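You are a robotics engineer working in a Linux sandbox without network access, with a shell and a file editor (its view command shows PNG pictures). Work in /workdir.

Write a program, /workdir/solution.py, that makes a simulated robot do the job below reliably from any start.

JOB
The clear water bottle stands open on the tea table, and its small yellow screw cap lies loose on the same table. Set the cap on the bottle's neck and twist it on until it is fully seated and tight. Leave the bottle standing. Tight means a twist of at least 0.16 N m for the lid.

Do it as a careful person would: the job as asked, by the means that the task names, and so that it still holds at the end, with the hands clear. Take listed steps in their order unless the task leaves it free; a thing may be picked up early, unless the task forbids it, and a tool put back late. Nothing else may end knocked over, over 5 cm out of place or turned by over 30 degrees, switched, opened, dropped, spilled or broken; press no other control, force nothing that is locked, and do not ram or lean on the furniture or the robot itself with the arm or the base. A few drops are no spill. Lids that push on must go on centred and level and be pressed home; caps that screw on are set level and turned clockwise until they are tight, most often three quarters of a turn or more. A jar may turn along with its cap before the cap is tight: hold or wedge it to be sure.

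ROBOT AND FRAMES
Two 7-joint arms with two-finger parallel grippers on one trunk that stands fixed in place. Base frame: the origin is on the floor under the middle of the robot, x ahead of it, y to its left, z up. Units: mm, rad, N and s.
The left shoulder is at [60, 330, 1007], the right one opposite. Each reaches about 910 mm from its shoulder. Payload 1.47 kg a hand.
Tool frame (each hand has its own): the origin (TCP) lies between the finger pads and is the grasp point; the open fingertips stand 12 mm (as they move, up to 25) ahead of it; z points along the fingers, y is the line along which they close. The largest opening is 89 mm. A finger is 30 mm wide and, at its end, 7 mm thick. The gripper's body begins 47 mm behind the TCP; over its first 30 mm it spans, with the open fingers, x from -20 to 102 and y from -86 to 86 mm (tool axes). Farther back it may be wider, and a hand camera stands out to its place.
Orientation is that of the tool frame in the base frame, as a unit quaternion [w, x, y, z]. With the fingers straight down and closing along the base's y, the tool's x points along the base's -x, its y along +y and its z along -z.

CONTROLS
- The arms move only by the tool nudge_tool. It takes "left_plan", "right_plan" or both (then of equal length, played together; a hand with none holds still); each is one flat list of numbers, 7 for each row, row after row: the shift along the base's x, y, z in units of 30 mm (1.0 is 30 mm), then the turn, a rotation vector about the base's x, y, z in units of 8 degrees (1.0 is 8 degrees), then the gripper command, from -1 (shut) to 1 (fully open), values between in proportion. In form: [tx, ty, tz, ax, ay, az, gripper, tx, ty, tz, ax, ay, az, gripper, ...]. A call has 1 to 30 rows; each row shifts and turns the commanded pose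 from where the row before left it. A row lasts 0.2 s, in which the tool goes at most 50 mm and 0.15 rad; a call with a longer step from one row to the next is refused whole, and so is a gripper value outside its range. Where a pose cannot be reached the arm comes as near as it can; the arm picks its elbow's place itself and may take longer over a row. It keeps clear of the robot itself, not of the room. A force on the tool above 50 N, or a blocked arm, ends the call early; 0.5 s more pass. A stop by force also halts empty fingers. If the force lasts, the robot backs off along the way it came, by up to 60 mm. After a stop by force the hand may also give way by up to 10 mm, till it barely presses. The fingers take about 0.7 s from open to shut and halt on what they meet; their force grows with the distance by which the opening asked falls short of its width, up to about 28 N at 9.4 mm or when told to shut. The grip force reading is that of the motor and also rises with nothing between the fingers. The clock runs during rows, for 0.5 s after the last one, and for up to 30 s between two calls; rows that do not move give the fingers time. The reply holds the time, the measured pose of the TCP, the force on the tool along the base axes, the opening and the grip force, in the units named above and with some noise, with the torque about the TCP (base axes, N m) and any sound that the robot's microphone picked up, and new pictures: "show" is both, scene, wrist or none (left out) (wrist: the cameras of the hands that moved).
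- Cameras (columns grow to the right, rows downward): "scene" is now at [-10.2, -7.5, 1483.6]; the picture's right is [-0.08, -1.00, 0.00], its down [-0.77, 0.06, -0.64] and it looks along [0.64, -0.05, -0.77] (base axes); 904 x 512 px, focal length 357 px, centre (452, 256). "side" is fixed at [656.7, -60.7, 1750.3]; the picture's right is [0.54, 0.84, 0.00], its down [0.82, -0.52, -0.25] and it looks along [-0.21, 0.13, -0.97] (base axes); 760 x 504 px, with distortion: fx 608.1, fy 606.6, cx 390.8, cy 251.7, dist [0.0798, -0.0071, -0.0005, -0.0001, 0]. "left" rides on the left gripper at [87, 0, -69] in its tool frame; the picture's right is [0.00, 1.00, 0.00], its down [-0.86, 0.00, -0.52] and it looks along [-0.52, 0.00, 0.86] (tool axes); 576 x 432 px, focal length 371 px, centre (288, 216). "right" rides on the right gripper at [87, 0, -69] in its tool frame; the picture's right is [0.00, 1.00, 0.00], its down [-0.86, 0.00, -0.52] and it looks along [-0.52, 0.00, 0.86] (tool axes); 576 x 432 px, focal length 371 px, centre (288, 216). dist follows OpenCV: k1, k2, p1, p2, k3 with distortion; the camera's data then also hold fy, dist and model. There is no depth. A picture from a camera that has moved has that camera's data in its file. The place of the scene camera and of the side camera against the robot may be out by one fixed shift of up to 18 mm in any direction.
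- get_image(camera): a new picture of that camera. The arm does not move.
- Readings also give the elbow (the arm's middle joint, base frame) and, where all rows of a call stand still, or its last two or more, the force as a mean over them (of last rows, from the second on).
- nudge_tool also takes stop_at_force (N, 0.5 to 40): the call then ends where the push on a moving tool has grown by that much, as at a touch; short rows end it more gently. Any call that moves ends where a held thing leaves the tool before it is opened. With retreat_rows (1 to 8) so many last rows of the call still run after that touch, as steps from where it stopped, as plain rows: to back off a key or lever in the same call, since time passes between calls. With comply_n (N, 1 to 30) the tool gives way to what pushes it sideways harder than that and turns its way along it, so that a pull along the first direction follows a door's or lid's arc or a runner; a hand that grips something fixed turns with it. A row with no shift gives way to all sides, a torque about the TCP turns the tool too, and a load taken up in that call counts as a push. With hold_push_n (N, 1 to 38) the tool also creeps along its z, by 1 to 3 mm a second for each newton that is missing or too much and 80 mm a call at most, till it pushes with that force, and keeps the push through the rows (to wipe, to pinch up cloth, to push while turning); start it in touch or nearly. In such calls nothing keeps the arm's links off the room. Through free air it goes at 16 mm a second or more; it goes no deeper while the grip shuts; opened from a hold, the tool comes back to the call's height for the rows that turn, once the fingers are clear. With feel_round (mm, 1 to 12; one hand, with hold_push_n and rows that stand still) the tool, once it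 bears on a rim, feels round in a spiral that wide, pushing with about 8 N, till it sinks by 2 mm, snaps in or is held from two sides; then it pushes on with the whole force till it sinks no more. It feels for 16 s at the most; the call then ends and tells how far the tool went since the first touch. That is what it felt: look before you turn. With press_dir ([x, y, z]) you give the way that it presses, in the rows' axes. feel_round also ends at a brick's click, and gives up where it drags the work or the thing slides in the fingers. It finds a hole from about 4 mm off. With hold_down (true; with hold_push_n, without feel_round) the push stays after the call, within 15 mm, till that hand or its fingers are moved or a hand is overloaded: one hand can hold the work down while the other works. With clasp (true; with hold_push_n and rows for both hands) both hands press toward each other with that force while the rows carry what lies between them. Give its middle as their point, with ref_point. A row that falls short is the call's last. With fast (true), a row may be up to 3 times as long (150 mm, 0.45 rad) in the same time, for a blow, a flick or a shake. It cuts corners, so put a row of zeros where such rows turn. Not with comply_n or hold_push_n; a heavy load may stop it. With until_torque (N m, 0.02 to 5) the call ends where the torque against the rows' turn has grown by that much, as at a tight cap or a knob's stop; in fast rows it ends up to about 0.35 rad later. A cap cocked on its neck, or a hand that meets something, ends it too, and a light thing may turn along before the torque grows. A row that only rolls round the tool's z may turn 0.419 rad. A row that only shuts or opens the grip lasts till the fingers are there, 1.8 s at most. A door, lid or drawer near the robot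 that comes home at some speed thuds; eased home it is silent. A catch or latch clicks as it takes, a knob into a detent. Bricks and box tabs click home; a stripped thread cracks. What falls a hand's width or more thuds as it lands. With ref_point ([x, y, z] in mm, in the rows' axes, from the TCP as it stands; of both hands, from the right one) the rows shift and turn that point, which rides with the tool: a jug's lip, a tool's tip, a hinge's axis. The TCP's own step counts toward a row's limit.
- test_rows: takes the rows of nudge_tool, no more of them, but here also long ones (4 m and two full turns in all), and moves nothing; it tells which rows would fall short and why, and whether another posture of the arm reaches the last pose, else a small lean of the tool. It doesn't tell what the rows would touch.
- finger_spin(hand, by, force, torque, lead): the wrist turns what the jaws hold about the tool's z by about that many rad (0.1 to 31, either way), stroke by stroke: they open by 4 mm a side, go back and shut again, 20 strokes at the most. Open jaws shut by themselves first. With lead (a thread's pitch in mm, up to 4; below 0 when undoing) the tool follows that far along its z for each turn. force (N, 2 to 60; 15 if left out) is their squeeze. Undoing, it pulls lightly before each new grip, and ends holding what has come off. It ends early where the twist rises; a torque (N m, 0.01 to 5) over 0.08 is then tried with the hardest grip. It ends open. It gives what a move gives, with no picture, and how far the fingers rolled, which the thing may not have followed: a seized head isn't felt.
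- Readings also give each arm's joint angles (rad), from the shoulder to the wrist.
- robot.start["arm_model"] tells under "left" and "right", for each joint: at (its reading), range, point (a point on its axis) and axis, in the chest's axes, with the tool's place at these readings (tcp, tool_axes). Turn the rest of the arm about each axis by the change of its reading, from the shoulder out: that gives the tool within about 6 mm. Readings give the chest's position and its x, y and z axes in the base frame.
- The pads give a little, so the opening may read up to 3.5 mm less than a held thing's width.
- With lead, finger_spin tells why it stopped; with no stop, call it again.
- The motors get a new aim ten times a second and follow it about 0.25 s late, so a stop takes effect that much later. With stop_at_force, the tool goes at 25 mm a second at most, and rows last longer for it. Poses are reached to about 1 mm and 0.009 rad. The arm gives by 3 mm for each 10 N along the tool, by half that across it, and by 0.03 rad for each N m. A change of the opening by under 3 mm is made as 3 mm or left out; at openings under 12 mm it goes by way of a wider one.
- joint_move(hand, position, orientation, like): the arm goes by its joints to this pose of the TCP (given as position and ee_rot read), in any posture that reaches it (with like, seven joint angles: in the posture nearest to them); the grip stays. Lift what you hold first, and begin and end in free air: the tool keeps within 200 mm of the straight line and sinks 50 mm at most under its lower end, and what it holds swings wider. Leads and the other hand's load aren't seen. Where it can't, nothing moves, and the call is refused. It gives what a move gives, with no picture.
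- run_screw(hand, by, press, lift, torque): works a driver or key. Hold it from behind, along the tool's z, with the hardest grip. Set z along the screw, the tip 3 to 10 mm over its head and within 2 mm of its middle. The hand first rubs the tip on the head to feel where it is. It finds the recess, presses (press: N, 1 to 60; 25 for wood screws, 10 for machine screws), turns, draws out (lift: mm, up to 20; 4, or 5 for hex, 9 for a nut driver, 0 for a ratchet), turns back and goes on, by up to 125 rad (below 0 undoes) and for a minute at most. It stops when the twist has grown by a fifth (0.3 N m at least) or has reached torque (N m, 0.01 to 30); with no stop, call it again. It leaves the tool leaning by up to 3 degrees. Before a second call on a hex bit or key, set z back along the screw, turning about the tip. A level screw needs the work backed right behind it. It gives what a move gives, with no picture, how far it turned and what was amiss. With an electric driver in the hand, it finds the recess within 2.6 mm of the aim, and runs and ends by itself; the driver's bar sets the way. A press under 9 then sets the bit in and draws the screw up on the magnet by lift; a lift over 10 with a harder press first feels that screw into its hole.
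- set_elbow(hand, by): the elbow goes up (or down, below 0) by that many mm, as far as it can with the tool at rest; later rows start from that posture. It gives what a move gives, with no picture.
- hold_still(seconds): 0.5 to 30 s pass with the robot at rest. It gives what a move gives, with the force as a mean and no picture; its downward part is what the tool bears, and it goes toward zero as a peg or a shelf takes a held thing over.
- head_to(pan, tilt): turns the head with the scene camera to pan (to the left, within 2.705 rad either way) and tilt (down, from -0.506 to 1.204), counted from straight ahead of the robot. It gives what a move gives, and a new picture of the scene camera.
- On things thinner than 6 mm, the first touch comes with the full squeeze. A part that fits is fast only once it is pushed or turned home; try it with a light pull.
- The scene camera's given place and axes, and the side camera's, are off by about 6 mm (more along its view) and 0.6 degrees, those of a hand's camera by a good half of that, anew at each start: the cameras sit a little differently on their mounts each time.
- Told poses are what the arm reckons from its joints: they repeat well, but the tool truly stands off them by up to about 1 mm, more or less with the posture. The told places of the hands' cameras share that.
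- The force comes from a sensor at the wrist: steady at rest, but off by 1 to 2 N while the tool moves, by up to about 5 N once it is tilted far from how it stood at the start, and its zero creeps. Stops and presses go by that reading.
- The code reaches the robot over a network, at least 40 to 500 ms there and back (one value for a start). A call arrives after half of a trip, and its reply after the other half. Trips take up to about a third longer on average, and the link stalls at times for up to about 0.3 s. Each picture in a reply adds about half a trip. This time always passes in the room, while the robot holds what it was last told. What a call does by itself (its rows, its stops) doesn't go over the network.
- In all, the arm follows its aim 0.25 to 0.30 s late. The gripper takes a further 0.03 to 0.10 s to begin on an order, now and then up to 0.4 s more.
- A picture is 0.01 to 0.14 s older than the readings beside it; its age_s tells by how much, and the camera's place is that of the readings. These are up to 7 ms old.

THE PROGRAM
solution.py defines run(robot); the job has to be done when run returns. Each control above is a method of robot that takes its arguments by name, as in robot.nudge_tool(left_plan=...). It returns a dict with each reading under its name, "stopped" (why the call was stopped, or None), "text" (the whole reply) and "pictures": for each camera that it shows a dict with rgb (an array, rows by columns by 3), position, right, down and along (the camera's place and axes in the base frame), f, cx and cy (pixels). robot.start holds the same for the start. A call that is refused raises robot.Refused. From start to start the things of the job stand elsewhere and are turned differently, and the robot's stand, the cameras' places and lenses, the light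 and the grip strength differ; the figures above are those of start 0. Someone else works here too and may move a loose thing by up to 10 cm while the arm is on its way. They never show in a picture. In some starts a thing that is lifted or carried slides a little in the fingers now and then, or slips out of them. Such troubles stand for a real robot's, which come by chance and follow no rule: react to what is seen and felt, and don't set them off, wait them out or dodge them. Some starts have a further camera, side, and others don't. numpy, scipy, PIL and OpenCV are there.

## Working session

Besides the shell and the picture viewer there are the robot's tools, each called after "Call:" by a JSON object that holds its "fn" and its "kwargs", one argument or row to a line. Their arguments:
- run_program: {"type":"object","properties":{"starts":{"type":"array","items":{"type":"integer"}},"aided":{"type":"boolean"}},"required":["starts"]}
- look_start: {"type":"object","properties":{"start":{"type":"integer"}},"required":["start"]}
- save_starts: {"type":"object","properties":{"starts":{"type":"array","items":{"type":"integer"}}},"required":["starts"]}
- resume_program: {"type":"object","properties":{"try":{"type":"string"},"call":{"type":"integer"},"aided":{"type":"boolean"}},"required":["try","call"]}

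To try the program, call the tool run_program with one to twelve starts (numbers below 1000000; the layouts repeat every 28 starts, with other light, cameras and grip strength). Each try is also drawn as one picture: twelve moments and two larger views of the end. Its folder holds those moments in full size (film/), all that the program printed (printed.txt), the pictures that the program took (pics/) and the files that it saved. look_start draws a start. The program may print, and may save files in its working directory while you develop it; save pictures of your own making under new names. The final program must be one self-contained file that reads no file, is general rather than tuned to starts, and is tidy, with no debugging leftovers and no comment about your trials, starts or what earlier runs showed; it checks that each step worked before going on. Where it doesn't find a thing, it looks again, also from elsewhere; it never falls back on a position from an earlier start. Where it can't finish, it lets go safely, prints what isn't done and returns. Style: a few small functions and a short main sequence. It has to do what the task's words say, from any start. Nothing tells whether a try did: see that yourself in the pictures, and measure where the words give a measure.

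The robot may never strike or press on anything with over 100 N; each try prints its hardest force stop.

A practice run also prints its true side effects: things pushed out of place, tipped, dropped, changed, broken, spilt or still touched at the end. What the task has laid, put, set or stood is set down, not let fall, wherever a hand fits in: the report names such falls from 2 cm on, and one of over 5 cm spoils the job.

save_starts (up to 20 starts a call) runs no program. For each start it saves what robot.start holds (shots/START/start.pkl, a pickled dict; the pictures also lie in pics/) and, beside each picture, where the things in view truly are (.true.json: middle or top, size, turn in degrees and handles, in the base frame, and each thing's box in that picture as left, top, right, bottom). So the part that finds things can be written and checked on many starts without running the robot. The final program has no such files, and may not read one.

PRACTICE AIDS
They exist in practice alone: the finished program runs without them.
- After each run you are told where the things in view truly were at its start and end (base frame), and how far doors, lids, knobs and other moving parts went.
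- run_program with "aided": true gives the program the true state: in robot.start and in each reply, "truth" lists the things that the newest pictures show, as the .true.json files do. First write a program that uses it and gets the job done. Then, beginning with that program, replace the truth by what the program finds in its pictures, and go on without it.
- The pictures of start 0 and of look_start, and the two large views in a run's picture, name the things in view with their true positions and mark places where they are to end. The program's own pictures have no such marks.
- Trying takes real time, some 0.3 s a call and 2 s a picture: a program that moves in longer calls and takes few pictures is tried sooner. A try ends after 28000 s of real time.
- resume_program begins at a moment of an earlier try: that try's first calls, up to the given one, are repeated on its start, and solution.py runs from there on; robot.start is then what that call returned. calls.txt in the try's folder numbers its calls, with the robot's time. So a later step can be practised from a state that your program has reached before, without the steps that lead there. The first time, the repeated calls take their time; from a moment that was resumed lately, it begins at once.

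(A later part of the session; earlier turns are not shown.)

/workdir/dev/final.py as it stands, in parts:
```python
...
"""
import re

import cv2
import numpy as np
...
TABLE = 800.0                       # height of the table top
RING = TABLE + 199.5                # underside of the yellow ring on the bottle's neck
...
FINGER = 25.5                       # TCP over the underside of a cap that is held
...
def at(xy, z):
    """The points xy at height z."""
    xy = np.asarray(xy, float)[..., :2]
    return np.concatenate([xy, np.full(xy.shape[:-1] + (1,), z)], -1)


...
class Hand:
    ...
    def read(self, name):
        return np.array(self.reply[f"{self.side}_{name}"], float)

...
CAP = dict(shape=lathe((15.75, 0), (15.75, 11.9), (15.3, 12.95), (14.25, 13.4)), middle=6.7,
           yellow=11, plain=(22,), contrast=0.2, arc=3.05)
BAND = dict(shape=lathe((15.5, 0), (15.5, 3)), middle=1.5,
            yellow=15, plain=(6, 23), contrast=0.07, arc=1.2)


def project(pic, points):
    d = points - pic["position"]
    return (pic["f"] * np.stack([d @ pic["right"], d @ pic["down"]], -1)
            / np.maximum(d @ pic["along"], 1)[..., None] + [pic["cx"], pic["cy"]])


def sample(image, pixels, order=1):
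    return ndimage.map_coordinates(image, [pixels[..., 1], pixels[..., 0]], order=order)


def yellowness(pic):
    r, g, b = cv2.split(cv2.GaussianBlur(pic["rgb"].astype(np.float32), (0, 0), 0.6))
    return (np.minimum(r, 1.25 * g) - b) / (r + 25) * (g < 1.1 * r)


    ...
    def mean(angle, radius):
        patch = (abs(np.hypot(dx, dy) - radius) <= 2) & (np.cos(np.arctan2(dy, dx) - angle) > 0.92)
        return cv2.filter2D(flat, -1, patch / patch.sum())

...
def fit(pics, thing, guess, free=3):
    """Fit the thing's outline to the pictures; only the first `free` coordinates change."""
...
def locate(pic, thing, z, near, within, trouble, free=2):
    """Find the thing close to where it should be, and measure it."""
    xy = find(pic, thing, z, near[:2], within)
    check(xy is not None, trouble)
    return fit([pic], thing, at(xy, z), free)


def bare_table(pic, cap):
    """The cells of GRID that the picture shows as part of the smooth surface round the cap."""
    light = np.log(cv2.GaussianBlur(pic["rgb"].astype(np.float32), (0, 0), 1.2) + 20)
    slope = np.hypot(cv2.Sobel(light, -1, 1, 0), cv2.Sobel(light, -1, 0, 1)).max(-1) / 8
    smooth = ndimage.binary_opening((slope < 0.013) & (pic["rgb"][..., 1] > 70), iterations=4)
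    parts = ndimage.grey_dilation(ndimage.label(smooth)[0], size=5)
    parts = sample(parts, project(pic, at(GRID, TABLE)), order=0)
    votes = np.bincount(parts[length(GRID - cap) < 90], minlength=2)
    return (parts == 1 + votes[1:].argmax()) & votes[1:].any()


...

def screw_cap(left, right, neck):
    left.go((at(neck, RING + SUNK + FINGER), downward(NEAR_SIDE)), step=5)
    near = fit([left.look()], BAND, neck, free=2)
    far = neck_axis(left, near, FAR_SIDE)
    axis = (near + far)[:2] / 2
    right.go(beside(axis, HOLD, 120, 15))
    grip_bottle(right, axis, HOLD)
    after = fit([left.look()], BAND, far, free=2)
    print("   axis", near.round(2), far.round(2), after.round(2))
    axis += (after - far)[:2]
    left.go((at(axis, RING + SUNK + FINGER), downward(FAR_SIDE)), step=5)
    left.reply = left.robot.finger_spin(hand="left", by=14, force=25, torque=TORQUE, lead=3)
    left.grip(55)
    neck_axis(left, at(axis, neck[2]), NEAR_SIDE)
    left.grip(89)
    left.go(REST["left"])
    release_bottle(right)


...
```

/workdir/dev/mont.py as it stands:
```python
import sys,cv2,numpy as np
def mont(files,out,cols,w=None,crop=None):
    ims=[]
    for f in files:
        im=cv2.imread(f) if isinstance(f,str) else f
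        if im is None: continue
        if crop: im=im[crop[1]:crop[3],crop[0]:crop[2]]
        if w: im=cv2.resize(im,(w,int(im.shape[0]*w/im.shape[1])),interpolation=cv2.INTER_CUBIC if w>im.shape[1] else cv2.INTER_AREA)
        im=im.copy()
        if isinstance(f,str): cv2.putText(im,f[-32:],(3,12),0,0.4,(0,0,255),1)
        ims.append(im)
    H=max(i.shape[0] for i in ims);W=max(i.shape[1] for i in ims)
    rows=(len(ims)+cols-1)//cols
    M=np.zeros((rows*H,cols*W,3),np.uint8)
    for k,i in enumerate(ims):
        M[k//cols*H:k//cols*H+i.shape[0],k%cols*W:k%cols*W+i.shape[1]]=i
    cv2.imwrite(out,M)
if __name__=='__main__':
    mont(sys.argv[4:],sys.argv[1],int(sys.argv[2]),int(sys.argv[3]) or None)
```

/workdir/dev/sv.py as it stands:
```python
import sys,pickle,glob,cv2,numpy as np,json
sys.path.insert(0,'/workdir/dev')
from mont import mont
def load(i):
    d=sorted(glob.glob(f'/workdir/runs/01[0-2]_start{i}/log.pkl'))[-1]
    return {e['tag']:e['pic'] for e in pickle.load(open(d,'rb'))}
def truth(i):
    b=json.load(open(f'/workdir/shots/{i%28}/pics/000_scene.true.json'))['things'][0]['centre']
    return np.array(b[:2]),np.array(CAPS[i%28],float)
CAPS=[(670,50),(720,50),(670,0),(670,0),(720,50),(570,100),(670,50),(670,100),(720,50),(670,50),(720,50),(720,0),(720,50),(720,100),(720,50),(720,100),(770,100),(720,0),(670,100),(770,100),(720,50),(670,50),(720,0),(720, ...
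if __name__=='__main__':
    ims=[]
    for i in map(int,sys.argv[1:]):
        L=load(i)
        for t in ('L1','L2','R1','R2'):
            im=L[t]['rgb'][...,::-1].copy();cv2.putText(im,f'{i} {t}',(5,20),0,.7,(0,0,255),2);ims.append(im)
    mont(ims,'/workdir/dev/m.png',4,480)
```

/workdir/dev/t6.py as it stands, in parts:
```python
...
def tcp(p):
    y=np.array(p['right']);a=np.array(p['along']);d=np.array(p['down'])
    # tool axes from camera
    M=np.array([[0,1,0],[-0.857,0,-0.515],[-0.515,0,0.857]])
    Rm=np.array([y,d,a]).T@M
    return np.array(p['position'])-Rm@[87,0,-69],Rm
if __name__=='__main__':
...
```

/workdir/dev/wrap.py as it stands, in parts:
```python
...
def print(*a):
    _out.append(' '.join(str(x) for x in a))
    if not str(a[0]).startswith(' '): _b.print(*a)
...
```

View /workdir/dev/m.png

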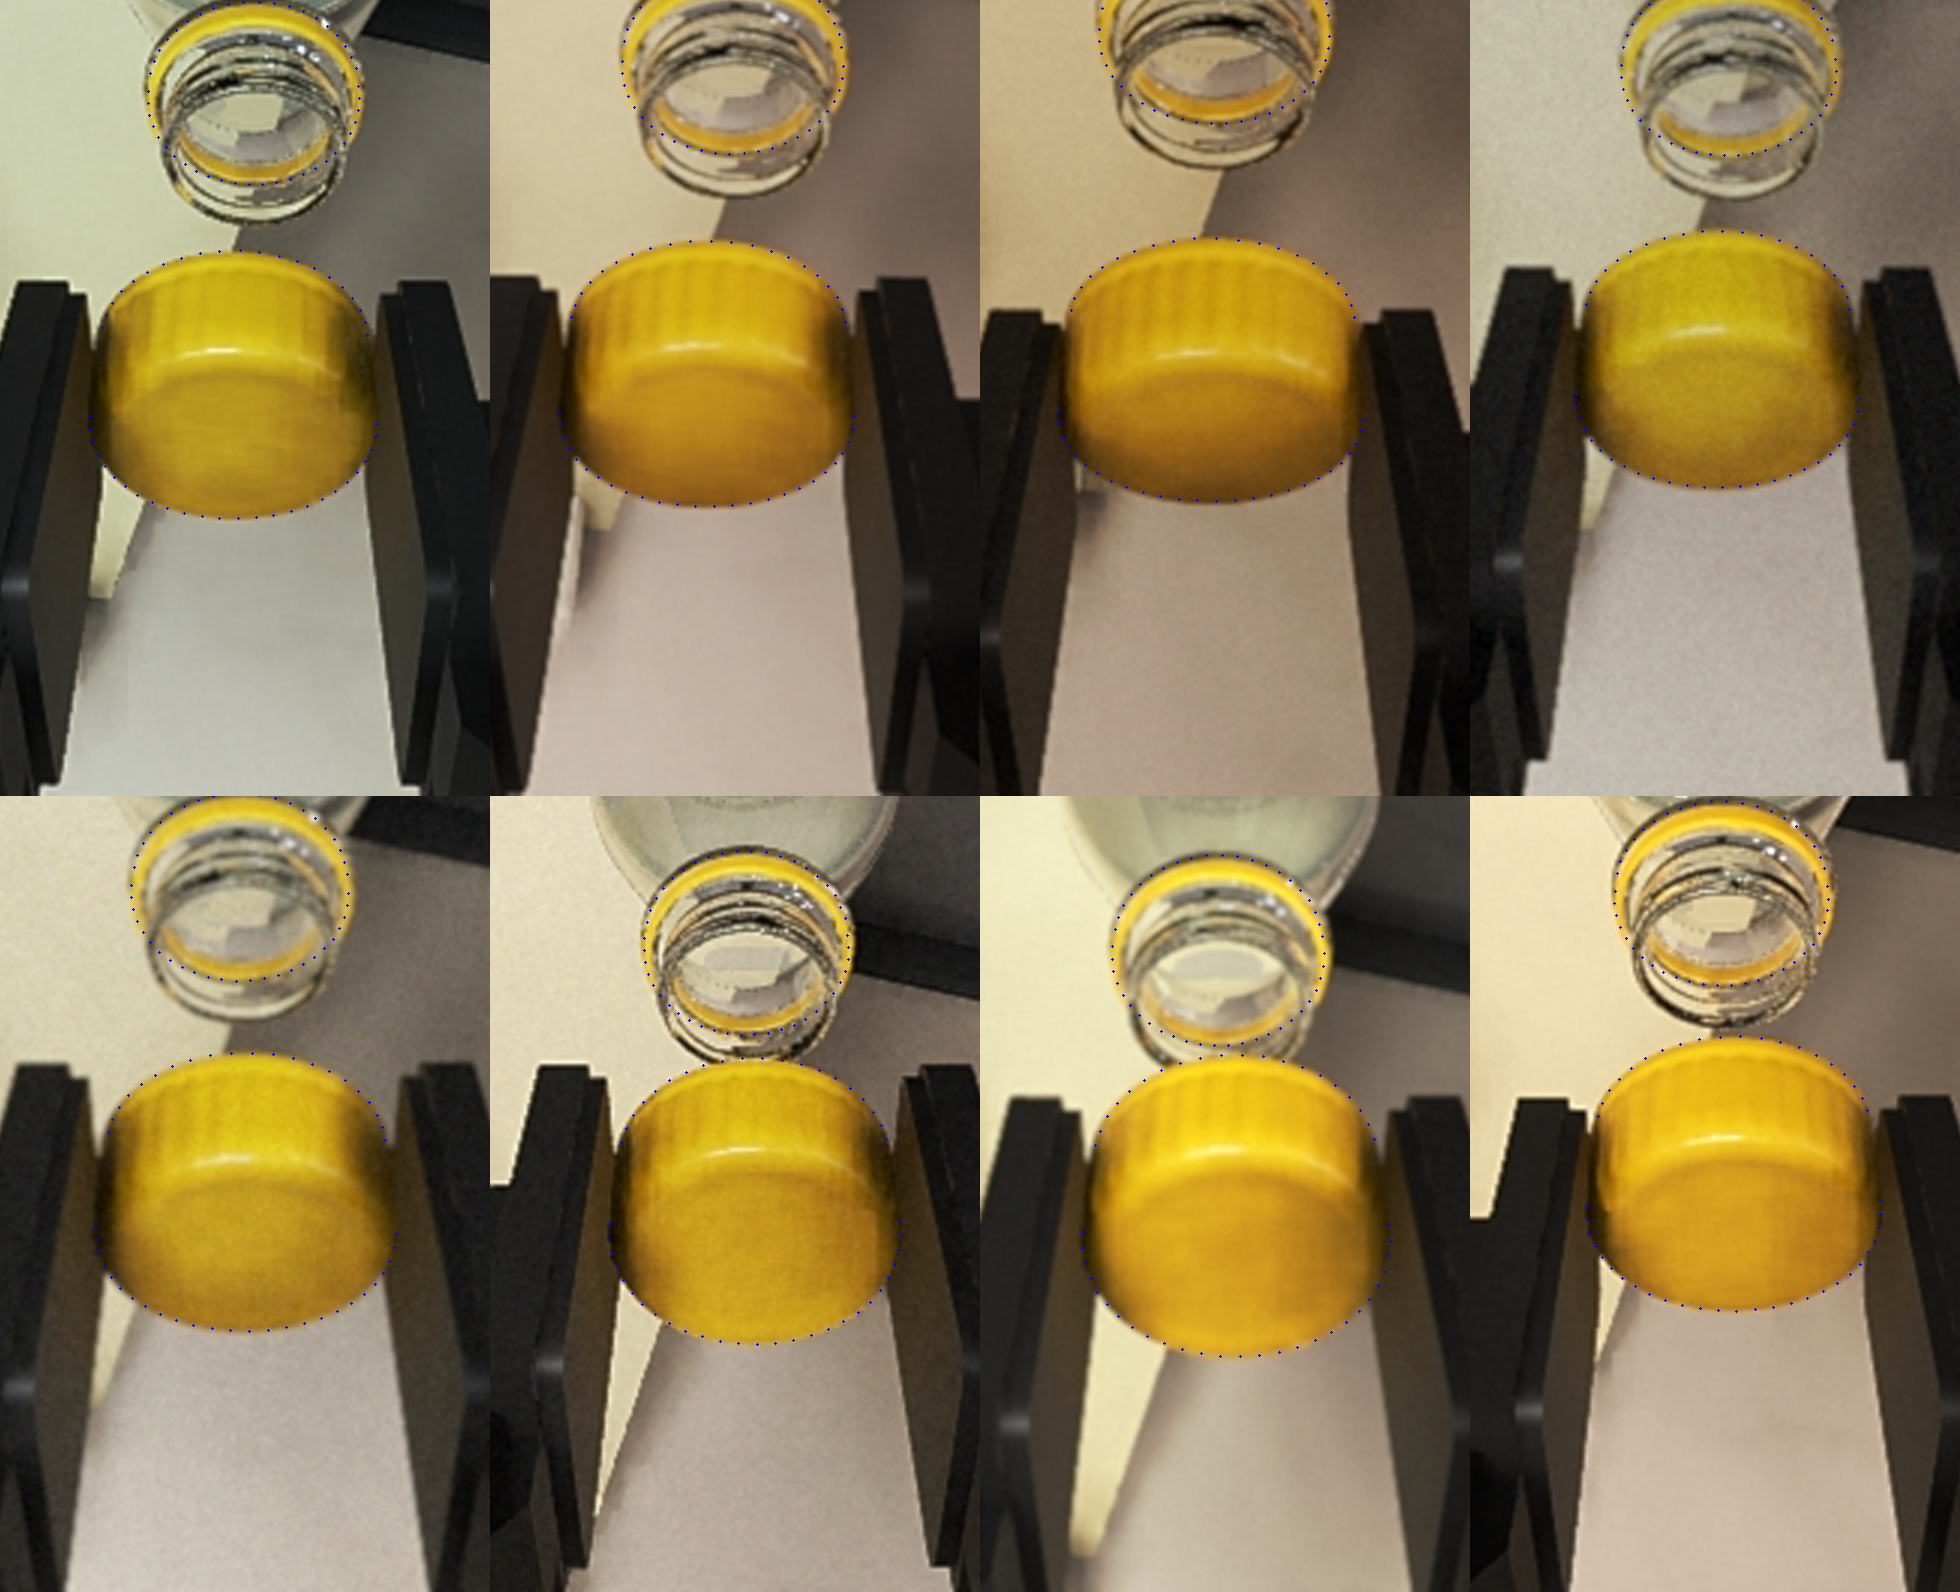

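```bash
cd /workdir && head -c 700 shots/0/pics/000_scene.true.json; echo; grep -E "pick_cap|set_cap|try|aim" runs/014_start40/dev.txt | cut -c1-190 | head -40
```

```text
{"time_s": 0.0, "things": [{"name": "water bottle", "centre": [708.0, -49.0, 906.0], "size": [64.0, 64.0, 213.0], "yaw": -85.0, "tilt": 0, "foot_top_z": [800.0, 1013.0], "box": [431, 143, 457, 220]}]}
[27] t=59 l grip<pick_cap p=[400.7, 150.0, 1218.7] F=[0.1, 0.0, -0.2] Tz=0.0 w=50.0 q=[0.6, -0.2, -0.1, 1.5, -0.0, 1.8, -2.4]  
[28] t=62 l go<pick_cap p=[601.3, 98.4, 1090.1] F=[0.0, -0.7, 0.0] Tz=0.01 w=50.0 q=[0.6, 0.3, -0.2, 1.3, -0.0, 1.4, -2.5]  
[29] t=64 l go<pick_cap p=[716.0, 48.8, 879.6] F=[0.2, -0.5, -0.6] Tz=0.0 w=50.0 q=[0.5, 0.9, -0.1, 1.0, 0.0, 1.2, -2.5]  
[30] pic6 left look<pick_cap [('wat', 682, 200, 906, 0, 124), ('lid', 720, 50, 806, 0, 0)]
[31] t=66 l go<pick_cap p=[719.9, 47.4, 849.1] F=[-0.1, -0.6, -0.3] Tz=0.01 w=50.0 q=[0.5, 1.0, -0.1, 1.0, 0.0, 1.1, -2.5]  
[32] pic7 left look<pick_cap [('wat', 682, 200, 906, 0, 124), ('lid', 720, 50, 806, 0, 0)]
[33] t=69 l go<pick_cap p=[719.5, 47.4, 832.3] F=[0.2, -0.4, 0.2] Tz=0.01 w=50.0 q=[0.5, 1.0, -0.1, 1.0, 0.0, 1.1, -2.5]  
[34] t=71 l touch_down<pick_cap p=[718.8, 47.4, 825.0] F=[0.2, -0.7, 0.5] Tz=0.02 w=50.0 q=[0.5, 1.0, -0.1, 1.0, 0.0, 1.1, -2.5] stopped in row 7 (left hand): the force on the tool changed b
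[35] t=72 l go<rise<pick_cap p=[718.4, 47.8, 828.2] F=[0.1, -0.3, 0.2] Tz=0.01 w=50.0 q=[0.5, 1.0, -0.1, 1.0, 0.0, 1.1, -2.5]  
[36] t=73 l grip<pick_cap p=[718.3, 47.9, 828.0] F=[0.0, -0.8, -0.2] Tz=0.01 w=31.6 q=[0.5, 1.0, -0.1, 1.0, 0.0, 1.1, -2.5]  
[37] pic8 left look<pick_cap [('wat', 682, 200, 906, 0, 124), ('lid', 720, 49, 807, 0, 0)]
[38] t=75 l go<pick_cap p=[720.3, 46.9, 880.2] F=[0.2, -0.5, -0.5] Tz=0.0 w=31.6 q=[0.5, 0.9, -0.1, 0.9, 0.0, 1.2, -2.5]  
[39] t=77 l go<set_cap p=[698.3, 132.7, 1066.6] F=[0.0, -0.6, 0.2] Tz=0.01 w=31.6 q=[0.4, 0.7, -0.1, 0.8, -0.0, 1.6, -2.6]  
[40] pic9 left look<set_cap [('wat', 682, 200, 906, 0, 124), ('lid', 700, 133, 1045, 0, 0)]
[41] t=79 l go<set_cap p=[681.3, 196.8, 1074.4] F=[-0.3, -0.8, -0.1] Tz=0.01 w=31.6 q=[0.3, 0.5, -0.1, 1.1, -0.0, 1.4, -2.7]  
[42] pic10 left look<set_cap [('wat', 682, 200, 906, 0, 124), ('lid', 683, 198, 1054, 0, 0)]
   aim [ 676.89  198.4  1028.02] neck [682.07 198.6  997.88] held [  5.17   0.2  -30.13]
[43] t=81 l go<set_cap p=[676.2, 198.2, 1044.8] F=[0.2, -0.5, -0.2] Tz=0.01 w=31.6 q=[0.3, 0.5, -0.2, 1.2, 0.0, 1.3, -2.7]  
[44] t=83 l touch_down<set_cap p=[677.1, 198.3, 1040.9] F=[0.2, -0.2, 0.3] Tz=0.01 w=31.6 q=[0.3, 0.5, -0.2, 1.2, 0.0, 1.3, -2.7] stopped in row 7 (left hand): the force on the tool changed 
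   try [ 0.21 -0.1  12.88]
[45] t=84 l go<set_cap p=[678.0, 199.4, 1043.7] F=[-0.1, -0.7, -0.1] Tz=0.01 w=31.6 q=[0.3, 0.5, -0.2, 1.2, 0.0, 1.3, -2.7]  
[46] t=86 l touch_down<set_cap p=[678.2, 199.0, 1041.2] F=[-0.2, -0.5, 0.3] Tz=0.01 w=31.6 q=[0.3, 0.5, -0.2, 1.2, 0.0, 1.3, -2.7] stopped in row 7 (left hand): the force on the tool changed
   try [ 1.31  0.6  13.18]
[47] t=87 l go<set_cap p=[674.9, 197.7, 1044.1] F=[-0.1, -0.2, -0.5] Tz=0.0 w=31.6 q=[0.3, 0.5, -0.2, 1.2, 0.0, 1.3, -2.7]  
[48] t=89 l touch_down<set_cap p=[675.4, 197.9, 1040.8] F=[-0.2, -0.1, 0.4] Tz=0.0 w=31.6 q=[0.3, 0.5, -0.2, 1.2, 0.0, 1.3, -2.7] stopped in row 7 (left hand): the force on the tool changed 
   try [-1.49 -0.5  12.78]
[49] t=90 l go<set_cap p=[677.1, 200.1, 1043.6] F=[0.1, -0.5, -0.4] Tz=0.01 w=31.6 q=[0.3, 0.5, -0.2, 1.2, 0.0, 1.3, -2.7]  
[50] t=92 l touch_down<set_cap p=[677.1, 199.9, 1041.2] F=[-0.3, -0.4, 0.2] Tz=0.01 w=31.6 q=[0.3, 0.5, -0.2, 1.2, 0.0, 1.3, -2.7] stopped in row 7 (left hand): the force on the tool changed
   try [ 0.21  1.5  13.18]
[51] t=93 l go<set_cap p=[676.5, 196.7, 1043.9] F=[0.3, -0.6, -0.4] Tz=0.01 w=31.6 q=[0.3, 0.5, -0.2, 1.2, 0.0, 1.3, -2.7]  
[52] t=95 l touch_down<set_cap p=[676.9, 196.5, 1041.4] F=[0.3, -0.4, 0.5] Tz=0.01 w=31.6 q=[0.3, 0.5, -0.2, 1.2, 0.0, 1.3, -2.7] stopped in row 6 (left hand): the force on the tool changed 
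   try [ 1.000e-02 -1.900e+00  1.338e+01]
[53] t=96 l go<set_cap p=[675.2, 199.7, 1044.0] F=[0.1, -0.5, -0.3] Tz=0.0 w=31.6 q=[0.3, 0.5, -0.2, 1.2, 0.0, 1.3, -2.7]  
[54] t=98 l touch_down<set_cap p=[675.4, 199.5, 1041.1] F=[0.0, -0.4, 0.5] Tz=0.0 w=31.6 q=[0.3, 0.5, -0.2, 1.2, 0.0, 1.3, -2.7] stopped in row 6 (left hand): the force on the tool changed b
   try [-1.49  1.1  13.08]
[55] t=98 l go<set_cap p=[677.8, 197.9, 1043.9] F=[0.1, -0.6, -0.3] Tz=0.0 w=31.6 q=[0.3, 0.5, -0.2, 1.2, 0.0, 1.3, -2.7]  
[56] t=100 l touch_down<set_cap p=[677.9, 198.0, 1041.0] F=[-0.2, -0.6, 0.3] Tz=0.01 w=31.6 q=[0.3, 0.5, -0.2, 1.2, 0.0, 1.3, -2.7] stopped in row 7 (left hand): the force on the tool change
   try [ 1.01 -0.4  12.98]
[57] t=102 l go<set_cap p=[682.0, 198.3, 1074.3] F=[0.1, -0.4, -0.3] Tz=0.0 w=31.6 q=[0.3, 0.5, -0.1, 1.1, 0.0, 1.4, -2.7]  
[58] pic11 left look<set_cap [('wat', 682, 200, 906, 0, 124), ('lid', 684, 199, 1053, 0, 0)]
```

```bash
cd /workdir && cat > dev/t7.py <<'E'
import sys,re;sys.path.insert(0,'/workdir/dev')
from sv import *
from final import *
def places(d):
    P={};last=None;gz=None
    for l in open(d+'/dev.txt'):
        m=re.match(r'\[\d+\] t=\S+ l (\S+) p=\[(.*?)\]',l)
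        if m:
            last=np.array(eval(m[2]))
            if m[1].startswith('grip<pick_cap'):gz=last[2]
        m=re.match(r'\[\d+\] pic(\d+) left',l)
        if m:P[int(m[1])]=(last,gz)
    return P
if __name__=='__main__':
  E=[]
  for d in sorted(glob.glob('/workdir/runs/01[34]_start*')):
    L=pickle.load(open(d+'/log.pkl','rb'));P=places(d)
    k=[i for i,e in enumerate(L) if 'set_cap' in e['tag']]
    for j in k[1:]:
        a,b=L[k[0]],L[j];pos,gz=P[j]
        T={t[0]:np.array(t[1:4],float) for t in b['truth']}
        if len(T)<2: continue
        neck=fit([a['pic'],b['pic']],BAND,locate(b['pic'],BAND,RING,T['wat'],15,''))
        held=locate(b['pic'],CAP,pos[2]-FINGER,pos,15,'',free=3)
        z=pos[2]-(gz-TABLE)+neck[2]-RING
        h2=fit([b['pic']],CAP,at(held,z),2)
        n1=fit([b['pic']],BAND,neck,3)
        t=(T['lid']-T['wat'])[:2]
        r=np.r_[(held-neck)[:2]-t,(h2-neck)[:2]-t,held[2]-z,pos[2]-(gz-TABLE)-T['lid'][2],neck[:2]-T['wat'][:2],neck[2]-RING,n1[2]-neck[2]]
        E.append(r);print(d[-2:],' '.join(f'{v:6.1f}' for v in r))
  print('mean',np.mean(E,0).round(2));print('std ',np.std(E,0).round(2))
E
python3 dev/t7.py
```

```text
29    2.5    0.2    3.4    0.5    1.0   -6.6   -1.4    0.7   -3.2   -1.8
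30    2.5    1.2    2.1    1.1   -0.3   -6.9   -2.1    1.6   -3.0   -6.5
30    3.1    1.8    2.2    1.4   -0.9   -6.6   -2.3    1.3   -2.5   -9.6
30    3.2    1.1    2.8    1.0   -0.4   -7.1   -2.0    1.4   -2.7   -6.7
33    3.0    2.0    2.5    1.8   -0.6   -6.1   -2.3   -1.0    3.0   -8.0
33    2.5    1.8    2.0    1.7   -0.5   -6.2   -2.4   -0.9    2.9   -6.8
33    2.7    1.8    2.1    1.6   -0.6   -6.9   -2.4   -0.9    2.9   -8.3
38    3.2    1.5    2.8    1.3   -0.3   -6.2    0.9    1.8   -0.8   -1.8
38    2.4    0.7    2.8    0.8    0.4   -7.2    1.1    2.2   -1.4   -2.4
38    3.0    1.0    3.0    1.0   -0.0   -6.9    0.8    1.8   -0.8   -4.8
40    3.4    0.4    2.9    0.2   -0.5   -7.6    0.1   -1.4   -1.6   -5.6
40    2.7    0.3    2.0    0.1   -0.6   -6.7    0.3   -1.2   -2.0   -3.9
40    3.7    0.8    2.9    0.5   -0.7   -6.8    0.2   -1.2   -1.9   -5.5
42    4.0    1.6    3.2    1.4   -0.7   -7.4   -5.7   -1.7    1.3   -4.6
42    3.0    1.3    4.4    1.8    1.4   -7.9   -5.0   -1.2    0.5   -2.1
42    3.3    1.0    2.7    0.8   -0.7   -6.2   -5.2   -1.5    1.0   -5.3
44    2.4    0.1    3.9    0.6    1.4   -7.6    1.3    0.4   -4.4    0.3
44    2.3    0.1    4.4    0.9    2.1   -7.7    1.7    0.8   -5.1    0.4
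45    3.4    0.4    3.1    0.4   -0.2   -8.0   -1.6   -3.2    0.6   -1.5
45    4.2    1.2    2.8    0.9   -1.4   -6.8   -2.0   -3.4    1.0   -3.4
45    1.2   -0.3    2.0    0.6    0.0   -6.3   -2.3   -3.6    1.3   -4.7
47    3.6    1.5    3.0    1.3   -0.5   -7.1   -0.2   -0.7    2.5   -2.0
47    3.0    0.5    1.2    0.0   -1.6   -7.2    0.6   -0.7    3.5   -1.6
47    1.6    0.2    1.4    0.1   -0.2   -7.3    1.1   -0.1    2.5    0.8
53    2.1    0.3    0.6   -0.6   -1.6   -6.3   -0.7    3.8    3.5   -7.7
53    1.8   -0.2    1.9   -0.2    0.2   -7.1   -0.0    4.4    2.4   -3.9
53    2.7    0.6    2.0    0.3   -0.8   -6.4   -0.3    4.1    2.9   -5.7
55    3.2    1.2    2.0    0.9   -1.1   -6.7    0.5    0.8   -3.7   -1.8
55    2.7    0.1    2.9    0.1    0.2   -7.3    0.6    1.1   -4.2   -4.8
55    3.1    0.7    3.2    0.7    0.0   -7.5    0.4    0.7   -3.6   -2.1
mean [ 2.85  0.83  2.6   0.77 -0.26 -6.95 -0.95  0.13 -0.31 -4.05]
std  [0.66 0.64 0.83 0.6  0.84 0.53 1.93 2.01 2.69 2.67]
```

```bash
cd /workdir && cat > dev/t8.py <<'E'
import sys,re;sys.path.insert(0,'/workdir/dev')
from t7 import *
from t6 import tcp
obs=[];runs=sorted(glob.glob('/workdir/runs/01[34]_start*'))
for n,d in enumerate(runs):
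    L=pickle.load(open(d+'/log.pkl','rb'));P=places(d);seen=0
    for j,e in enumerate(L):
        if e['cam']!='left' or 'survey' in e['tag']:continue
        T={t[0]:np.array(t[1:4],float) for t in e['truth']};pos,gz=P[j];p=e['pic'];Rm=tcp(p)[1]
        try:
            if 'pick_cap' in e['tag'] and seen<2:
                seen+=1;c=locate(p,CAP,TABLE,T['lid'],15,'');obs.append((n,0,p,Rm,c,at(T['lid'],TABLE)))
            if 'set_cap' in e['tag']:
                c=locate(p,CAP,pos[2]-FINGER,pos,15,'',free=3);c=fit([p],CAP,at(c,pos[2]-gz+TABLE),2)
                obs.append((n,1,p,Rm,c,at(T['lid'],pos[2]-gz+TABLE)))
                c=locate(p,BAND,RING,T['wat'],15,'');obs.append((n,2,p,Rm,c,at(T['wat'],RING)))
            if 'screw_cap' in e['tag']:
                c=fit([p],BAND,at(T['wat'],RING),2);c=fit([p],BAND,c,2);obs.append((n,3,p,Rm,c,at(T['wat'],RING)))
        except Exception as x:print(d,j,repr(x))
def res(v,show=False):
    r=[]
    for n,k,p,Rm,c,t in obs:
        e=v[2+6*n:8+6*n];o=p['position']+Rm@e[:3];ray=Rotation.from_rotvec(Rm@e[3:]).apply(c-p['position'])
        z=t[2]+(v[0] if k>=2 else v[1] if k==1 else 0)
        q=(o+ray*(z-o[2])/ray[2]-t)[:2];r.append(q/.5)
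        if show:print(runs[n][-2:],k,q.round(1),end='; ')
    E=v[2:].reshape(-1,6)
    return np.r_[np.ravel(r),(E[:,:3]/2.2).ravel(),(E[:,3:]/.004).ravel()]
s=optimize.least_squares(res,np.zeros(2+6*len(runs)),loss='soft_l1');print(s.x[:2]);E=s.x[2:].reshape(-1,6);print(E.mean(0).round(3),E.std(0).round(3))
r=res(s.x)[:2*len(obs)].reshape(-1,2)*.5;K=np.array([o[1] for o in obs])
for k in range(4):print(k,r[K==k].mean(0).round(2),r[K==k].std(0).round(2))
E
python3 dev/t8.py
```

```text
[-1.7183346   0.34778336]
[-1.028e+00 -5.520e-01  1.542e+00 -0.000e+00 -1.000e-03  0.000e+00] [1.925e+00 1.519e+00 2.214e+00 4.000e-03 2.000e-03 1.000e-03]
0 [ 0.02 -0.03] [0.61 0.27]
1 [-0.22 -0.06] [1.65 0.66]
2 [-0.09 -0.06] [0.3  0.39]
3 [-0.14  0.05] [2.63 1.1 ]
```

```bash
cd /workdir && cat >> dev/t8.py <<'E'
for o,q in zip(obs,r):
    n,k,p,Rm,c,t=o;h=(c-p['position']);u=h[:2]/np.linalg.norm(h[:2])
    if n in(0,1,2,5,7):print(runs[n][-2:],k,'tan %.2f'%(np.linalg.norm(h[:2])/-h[2]),'dist %.0f'%np.linalg.norm(h),'along %.1f across %.1f'%(q@u,q[1]*u[0]-q[0]*u[1]),(c-t)[:2].round(1))
E
python3 dev/t8.py
```

```text
[-1.7183346   0.34778336]
[-1.028e+00 -5.520e-01  1.542e+00 -0.000e+00 -1.000e-03  0.000e+00] [1.925e+00 1.519e+00 2.214e+00 4.000e-03 2.000e-03 1.000e-03]
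0 [ 0.02 -0.03] [0.61 0.27]
1 [-0.22 -0.06] [1.65 0.66]
2 [-0.09 -0.06] [0.3  0.39]
3 [-0.14  0.05] [2.63 1.1 ]
29 0 tan 0.72 dist 169 along -0.8 across -0.3 [-2.4 -0.2]
29 0 tan 0.93 dist 143 along 0.2 across -0.4 [-1.1  0.2]
29 1 tan 1.11 dist 129 along -0.1 across 0.2 [-0.9  0.9]
29 2 tan 0.94 dist 175 along -0.7 across -0.4 [-3.2 -1.2]
29 1 tan 1.10 dist 129 along -0.8 across -0.9 [-1.3 -0.4]
29 2 tan 0.72 dist 162 along -0.1 across 0.2 [-3.   0.1]
29 3 tan 0.87 dist 135 along 6.3 across 0.0 [3.6 1.9]
29 3 tan 0.88 dist 137 along 5.6 across 1.9 [-2.8 -3.3]
29 3 tan 0.86 dist 136 along 5.6 across 1.8 [-2.8 -3.2]
29 3 tan 0.82 dist 132 along -0.7 across -0.4 [-3.1 -0.3]
30 0 tan 0.58 dist 172 along 0.1 across 0.4 [-2.1  1.9]
30 0 tan 0.71 dist 146 along -0.7 across 0.1 [-2.7  1.4]
30 1 tan 0.92 dist 129 along 0.3 across 0.3 [-1.3  2. ]
30 2 tan 0.75 dist 174 along -0.5 across -0.1 [-3.3  0.1]
30 1 tan 0.92 dist 129 along -0.3 across 0.6 [-2.   2.2]
30 2 tan 0.60 dist 168 along -0.4 across -0.0 [-3.5  1. ]
30 1 tan 0.91 dist 128 along -0.5 across 0.1 [-2.   1.6]
30 2 tan 0.59 dist 167 along -0.3 across -0.1 [-3.3  1. ]
30 1 tan 0.91 dist 129 along -0.2 across -0.6 [-1.5  1. ]
30 2 tan 0.59 dist 168 along -0.1 across -0.2 [-3.1  0.9]
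30 3 tan 0.90 dist 137 along 6.3 across 0.8 [2.7 3.4]
30 3 tan 0.81 dist 131 along -0.0 across -0.7 [ 2.9 -0.9]
30 3 tan 0.88 dist 136 along 5.8 across -0.8 [-2.7 -1.6]
30 3 tan 0.82 dist 132 along 0.5 across 0.2 [-2.8  1.5]
33 0 tan 0.58 dist 172 along 0.7 across -0.0 [1.  0.4]
33 0 tan 0.74 dist 146 along 0.5 across -0.1 [1.6 0.6]
33 1 tan 0.93 dist 130 along 0.6 across -0.4 [2.9 0.9]
33 2 tan 0.79 dist 174 along -0.3 across 0.1 [-1.4  0.6]
33 1 tan 0.91 dist 129 along 0.4 across 0.4 [2.4 1.6]
33 2 tan 0.61 dist 169 along -0.4 across -0.5 [-0.8 -0.6]
33 1 tan 0.91 dist 129 along -0.3 across 0.4 [1.7 1.5]
33 2 tan 0.62 dist 169 along -0.6 across -0.6 [-0.9 -0.8]
33 1 tan 0.91 dist 129 along -0.2 across 0.3 [1.8 1.4]
33 2 tan 0.61 dist 169 along -0.6 across -0.5 [-0.9 -0.7]
33 3 tan 0.89 dist 136 along 0.3 across 0.2 [0.5 0.8]
33 3 tan 0.83 dist 132 along -0.3 across 0.4 [ 0.2 -0.8]
33 3 tan 0.82 dist 132 along 0.7 across 0.7 [-0.7 -1.3]
33 3 tan 0.86 dist 135 along -0.1 across -0.4 [0.1 0.1]
40 0 tan 0.71 dist 170 along -0.9 across 0.2 [-0.6 -1.4]
40 0 tan 0.91 dist 143 along 0.5 across -0.6 [ 1.  -1.8]
40 1 tan 1.14 dist 130 along 0.3 across -0.2 [ 1.3 -1.3]
40 2 tan 0.94 dist 171 along -0.0 across 0.0 [-0.8 -2.3]
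40 1 tan 1.13 dist 130 along -0.3 across 0.0 [ 0.6 -1.3]
40 2 tan 0.72 dist 164 along 0.1 across -0.0 [-0.8 -1.7]
40 1 tan 1.13 dist 129 along -1.5 across 0.4 [-0.6 -1.2]
40 2 tan 0.71 dist 163 along 0.2 across 0.1 [-0.7 -1.6]
40 1 tan 1.14 dist 130 along 0.6 across 0.0 [ 1.5 -1.1]
40 2 tan 0.71 dist 163 along -0.0 across 0.1 [-1.  -1.6]
44 0 tan 0.77 dist 167 along 0.4 across 0.1 [ 0.7 -0.1]
44 0 tan 1.02 dist 142 along -0.1 across 0.1 [ 0.2 -0.2]
44 1 tan 1.26 dist 128 along -0.0 across -0.2 [ 0.8 -0.4]
44 2 tan 0.96 dist 166 along -0.7 across -0.3 [-1.  -2.4]
44 1 tan 1.26 dist 128 along 0.0 across -0.2 [ 0.8 -0.3]
44 2 tan 0.78 dist 161 along -0.2 across 0.4 [-1.3 -0.3]
44 1 tan 1.25 dist 127 along 0.4 across 0.3 [1.1 0.2]
44 2 tan 0.76 dist 159 along -0.0 across 0.7 [-1.1  0.1]
44 3 tan 0.82 dist 133 along 0.6 across 0.1 [-0.5 -0.4]
44 3 tan 0.84 dist 134 along -0.8 across -0.8 [1.9 1.4]
44 3 tan 0.85 dist 134 along 0.1 across -1.3 [1.  1.8]
44 3 tan 0.82 dist 133 along -0.0 across 0.2 [-1.1 -0.4]
```

```bash
cd /workdir && grep -H " axis" runs/01[34]_start*/dev.txt | cut -c6-; cat > dev/t9.py <<'E'
import sys,re;sys.path.insert(0,'/workdir/dev')
from t7 import *
ims=[]
for s in sys.argv[1:]:
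    d=glob.glob(f'/workdir/runs/{s}')[0];L=pickle.load(open(d+'/log.pkl','rb'))
    for e in L:
        if 'screw_cap' in e['tag'] and e['cam']=='left':
            im=cv2.resize(e['pic']['rgb'][200:420,200:380,::-1],None,fx=2.5,fy=2.5,interpolation=cv2.INTER_CUBIC);ims.append(im)
mont(ims,'/workdir/dev/m.png',4)
E
python3 dev/t9.py 013_start29 014_start30 014_start44
```

```text
013_start29/dev.txt:   axis [683.34 197.89 996.32] [685.7  194.48 996.32] [686.3  194.41 996.32]
014_start30/dev.txt:   axis [618.06 154.27 996.79] [618.15 153.91 996.79] [620.72 152.02 996.79]
014_start33/dev.txt:   axis [ 532.5   241.25 1002.37] [ 535.85  240.53 1002.37] [ 537.11  239.95 1002.37]
014_start38/dev.txt:   axis [683.86 201.48 998.69] [682.47 197.54 998.69] [681.88 197.44 998.69]
014_start44/dev.txt:   axis [710.67 246.44 994.36] [706.49 247.08 994.36] [706.64 247.54 994.36]
014_start53/dev.txt:   axis [ 633.16  201.12 1002.35] [ 633.29  201.28 1002.35] [ 630.7   200.95 1002.35]
```

View /workdir/dev/m.png

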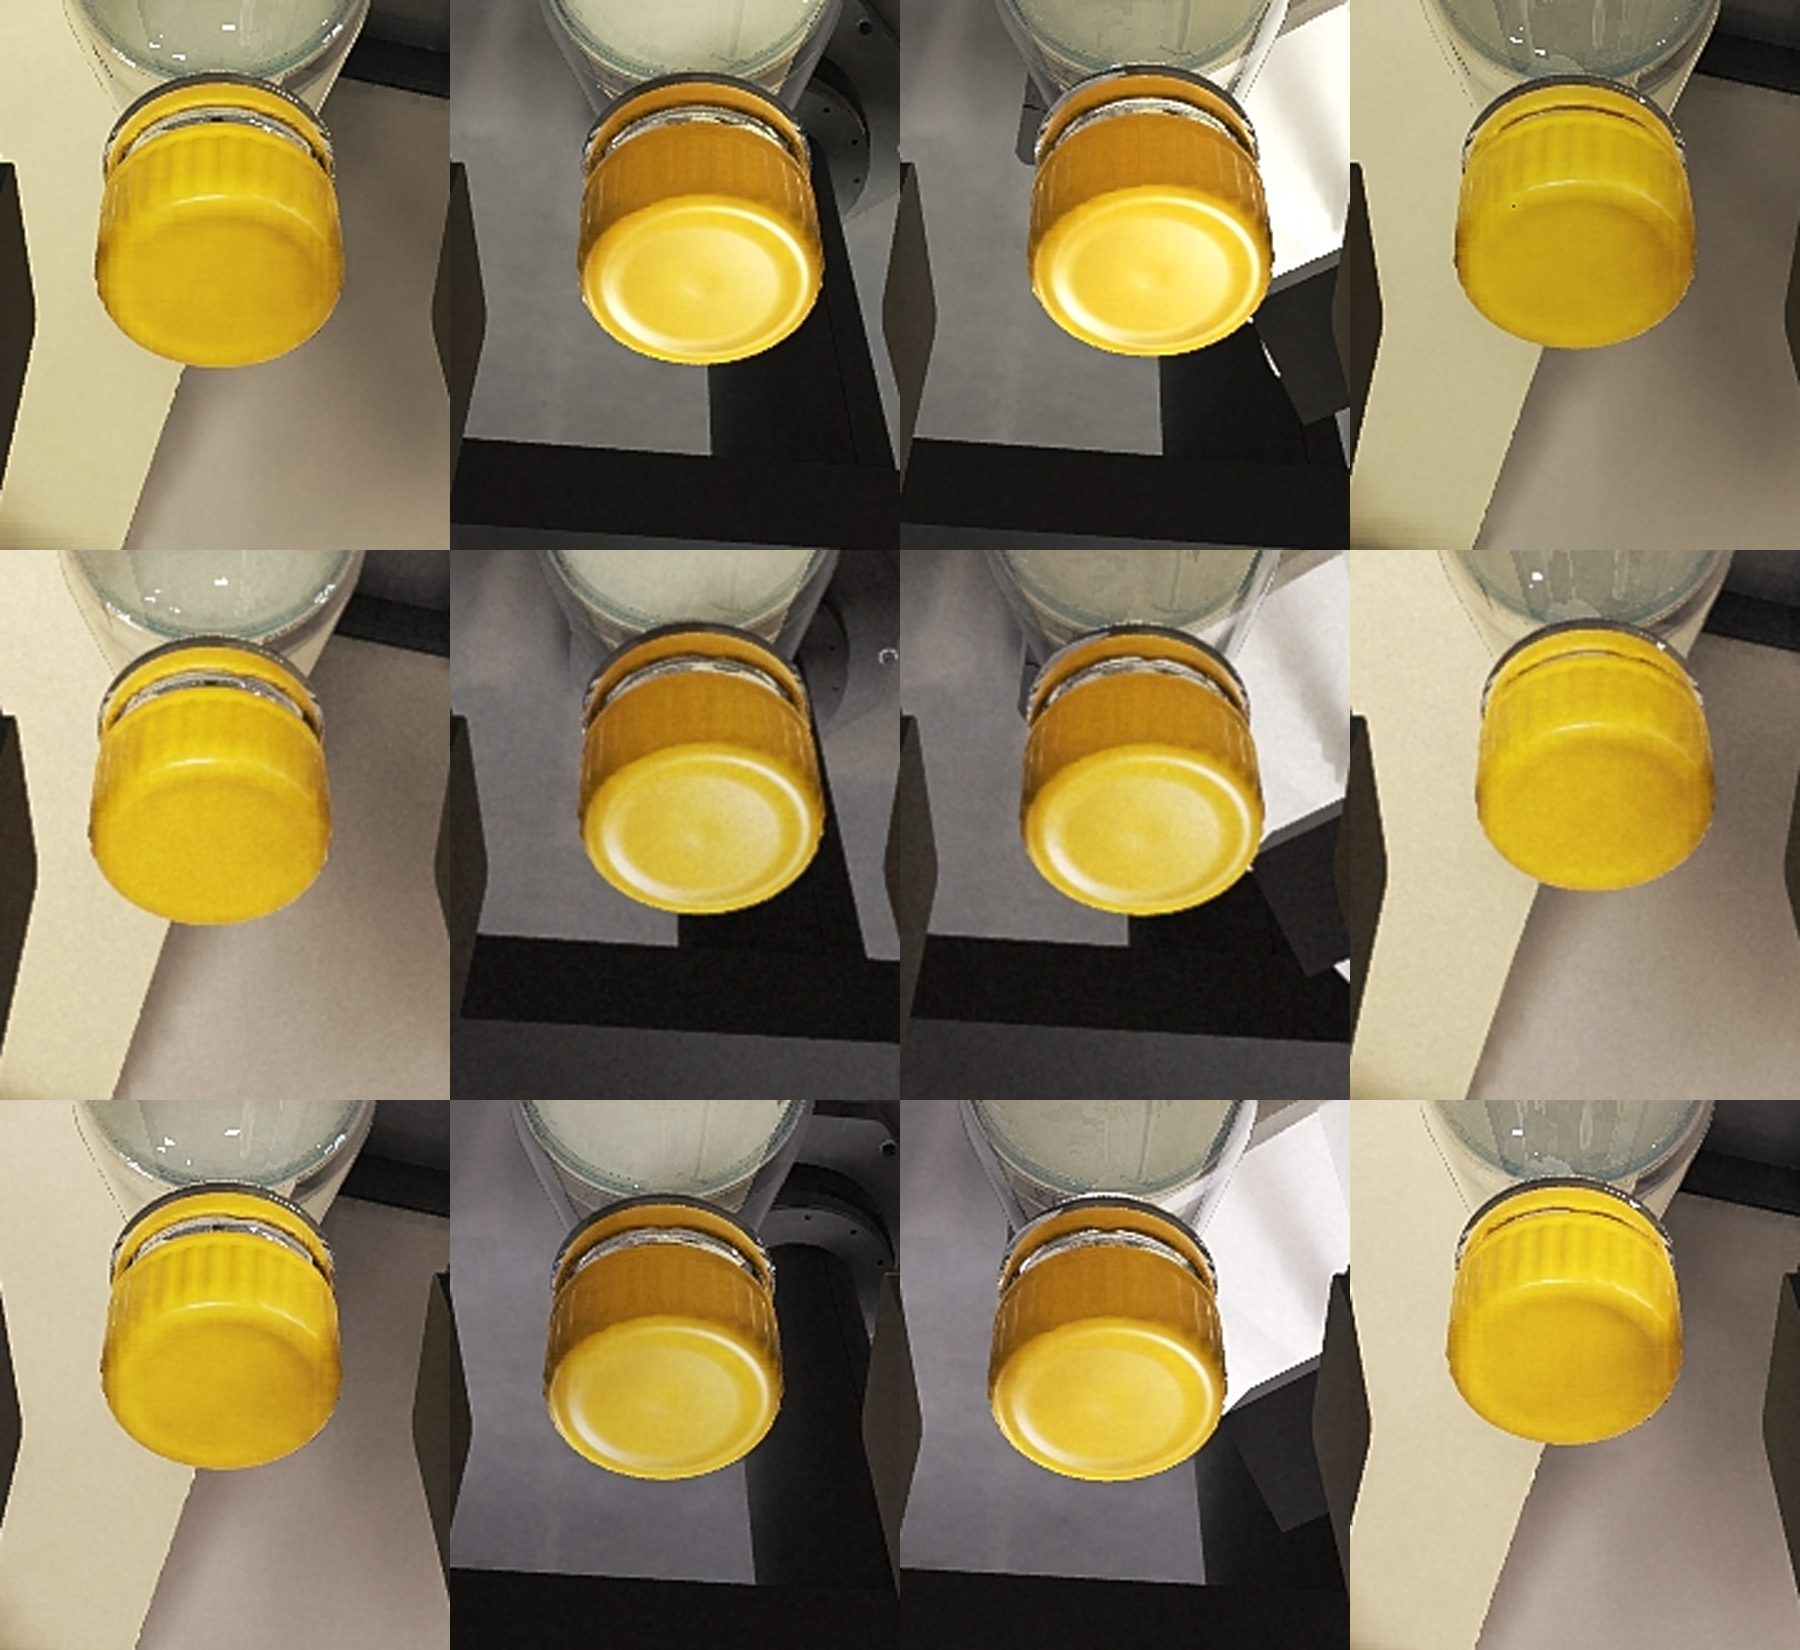

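```bash
cd /workdir && cp dev/final.py dev/final_v1.py && grep -E "pick_cap|set_cap" runs/014_start51/dev.txt | tail -5 | cut -c1-330; grep -E "pick_cap|set_cap" runs/014_start35/dev.txt | tail -4| cut -c1-330; cat runs/014_start51/printed.txt | tail; ls runs/014_start51; grep -A3 finger_spin runs/014_start30/calls.txt | cut -c1-300; grep -B1 -A1 keys runs/014_start30/dev.txt | cut -c1-500
```

```text
[37] pic8 left look<pick_cap [('wat', 679, 205, 906, 0, 26), ('lid', 720, 52, 807, 0, 0)]
[38] t=69 l go<pick_cap p=[719.8, 51.9, 879.7] F=[0.2, 0.1, 0.0] Tz=-0.01 w=31.7 q=[0.4, 0.9, -0.0, 0.9, -0.1, 1.2, -2.5]  
[39] t=70 l go<set_cap p=[706.1, 96.3, 982.2] F=[0.0, 0.0, -0.7] Tz=0.0 w=0.0 q=[0.4, 0.7, -0.0, 1.0, -0.1, 1.3, -2.5] stopped in row 4 (left hand): the held thing left the tool; the commanded pose is now the measured one 
    neck = set_cap(left, bottle, cap)
  File "solution.py", line 343, in set_cap
[34] pic8 left look<pick_cap [('wat', 626, 253, 906, 0, -114), ('lid', 670, 101, 807, 0, 0)]
[35] t=64 l go<pick_cap p=[663.8, 100.9, 879.2] F=[0.0, -0.1, 0.4] Tz=0.0 w=0.0 q=[0.6, 0.7, -0.3, 1.3, 0.2, 1.2, -2.6] stopped in row 3 (left hand): the held thing left the tool; the commanded pose is now the measured one 
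    cap = pick_cap(left, cap, bottle)
  File "solution.py", line 336, in pick_cap
EXC <run_path>.Trouble: the left hand was stopped: stopped in row 4 (left hand): the held thing left the tool; the commanded pose is now the measured one
calls.txt
dev.txt
film
film.png
log.pkl
pics
printed.txt
solution.py
87 174.7 s finger_spin
88 176.3 s nudge_tool
89 181.1 s nudge_tool
90 181.3 s get_image
[87] t=175 l screw_cap p=[619.6, 153.1, 1028.6] F=[0.0, 0.0, -0.2] Tz=0.01 w=47.7 q=[0.6, 0.4, -0.4, 1.3, 0.1, 1.4, -0.2] the twist at the wrist rose to the torque asked for fingers rolled: 4.503 | strokes: 4 | stopped: the twist at the wrist rose to the torque asked for
   keys [('stopped', 'the twist at the wrist rose to the torque asked for'), ('time_s', 174.7), ('fingers rolled', 4.503), ('strokes', 4), ('pictures', {})]
[88] t=176 l grip<screw_cap p=[619.6, 153.1, 1028.6] F=[0.0, 0.0, -0.1] Tz=0.01 w=54.7 q=[0.6, 0.4, -0.4, 1.3, 0.1, 1.4, -0.2]  
```

```bash
cd /workdir && python3 - <<'E'
import re
s=open('dev/final.py').read()
s=s.replace('import re\n\n','')
s=s.replace('''            yellow=15, plain=(6, 23), contrast=0.07, arc=1.2)
''','''            yellow=15, plain=(6, 23), contrast=0.07, arc=1.2)
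CAPPED = dict(shape=np.vstack([BAND["shape"], CAP["shape"] + [0, 0, 6]]), middle=10,
              yellow=10, plain=(25,), contrast=0.3, arc=3.05)
''')
s=s.replace('''def bare_table(pic, cap):''','''def gap(pic, neck):
    """How much of the neck shows between the ring and the cap, on the camera's side."""
    way = pic["position"] - neck
    a = np.arctan2(way[1], way[0]) + np.linspace(-0.5, 0.5, 11)
    wall = neck[:2] + 15.5 * np.c_[np.cos(a), np.sin(a)]
    lines = np.array([at(wall, neck[2] + z) for z in np.arange(-4, 16, 0.1)])
    shade = sample(yellowness(pic), project(pic, lines))
    yellow = shade > 0.55 * shade.max()
    return 0.1 * np.median((np.maximum.accumulate(yellow) & ~yellow).sum(0))


def bare_table(pic, cap):''')
open('dev/final.py','w').write(s)
E
cat > dev/t10.py <<'E'
import sys,re;sys.path.insert(0,'/workdir/dev')
from t7 import *
for d in sorted(glob.glob(f'/workdir/runs/{sys.argv[1]}_start*')):
    L=pickle.load(open(d+'/log.pkl','rb'));o=[]
    for e in L:
        if 'screw_cap' in e['tag'] and e['cam']=='left':
            T={t[0]:np.array(t[1:4],float) for t in e['truth']}
            c=locate(e['pic'],CAPPED,RING,T['wat'],20,'');o.append(f"{(c-T['wat'])[:2].round(1)} g={gap(e['pic'],c):.1f}")
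    if o:print(d[-2:],*o)
E
python3 dev/t10.py '01[34]'
```

```text
29 [3.6 1.9] g=3.2 [ 1.2 -2.9] g=2.9 [ 1.1 -2.9] g=2.9 [-3.8  0.6] g=0.0
30 [2.6 3.4] g=3.4 [ 2.2 -1.2] g=3.0 [ 3. -1.] g=3.0 [-2.9  1.2] g=0.0
33 [5.6 2.3] g=3.5 [-7.2 -1.7] g=3.8 [-7.5 -2.4] g=3.3 [0.6 0.6] g=0.0
38 [1.1 2.7] g=3.0 [-6.8 -2.6] g=3.2 [-7.3 -3.6] g=3.4 [0.7 0.9] g=0.0
44 [5.6 0.9] g=3.4 [-4.8  0.7] g=3.8 [-5.2  1. ] g=3.5 [-1.7  0.2] g=0.0
53 [7.8 6.1] g=3.6 [-2.4 -3.1] g=2.9 [-2.6 -3.8] g=3.1 [2.2 4.1] g=0.0
```

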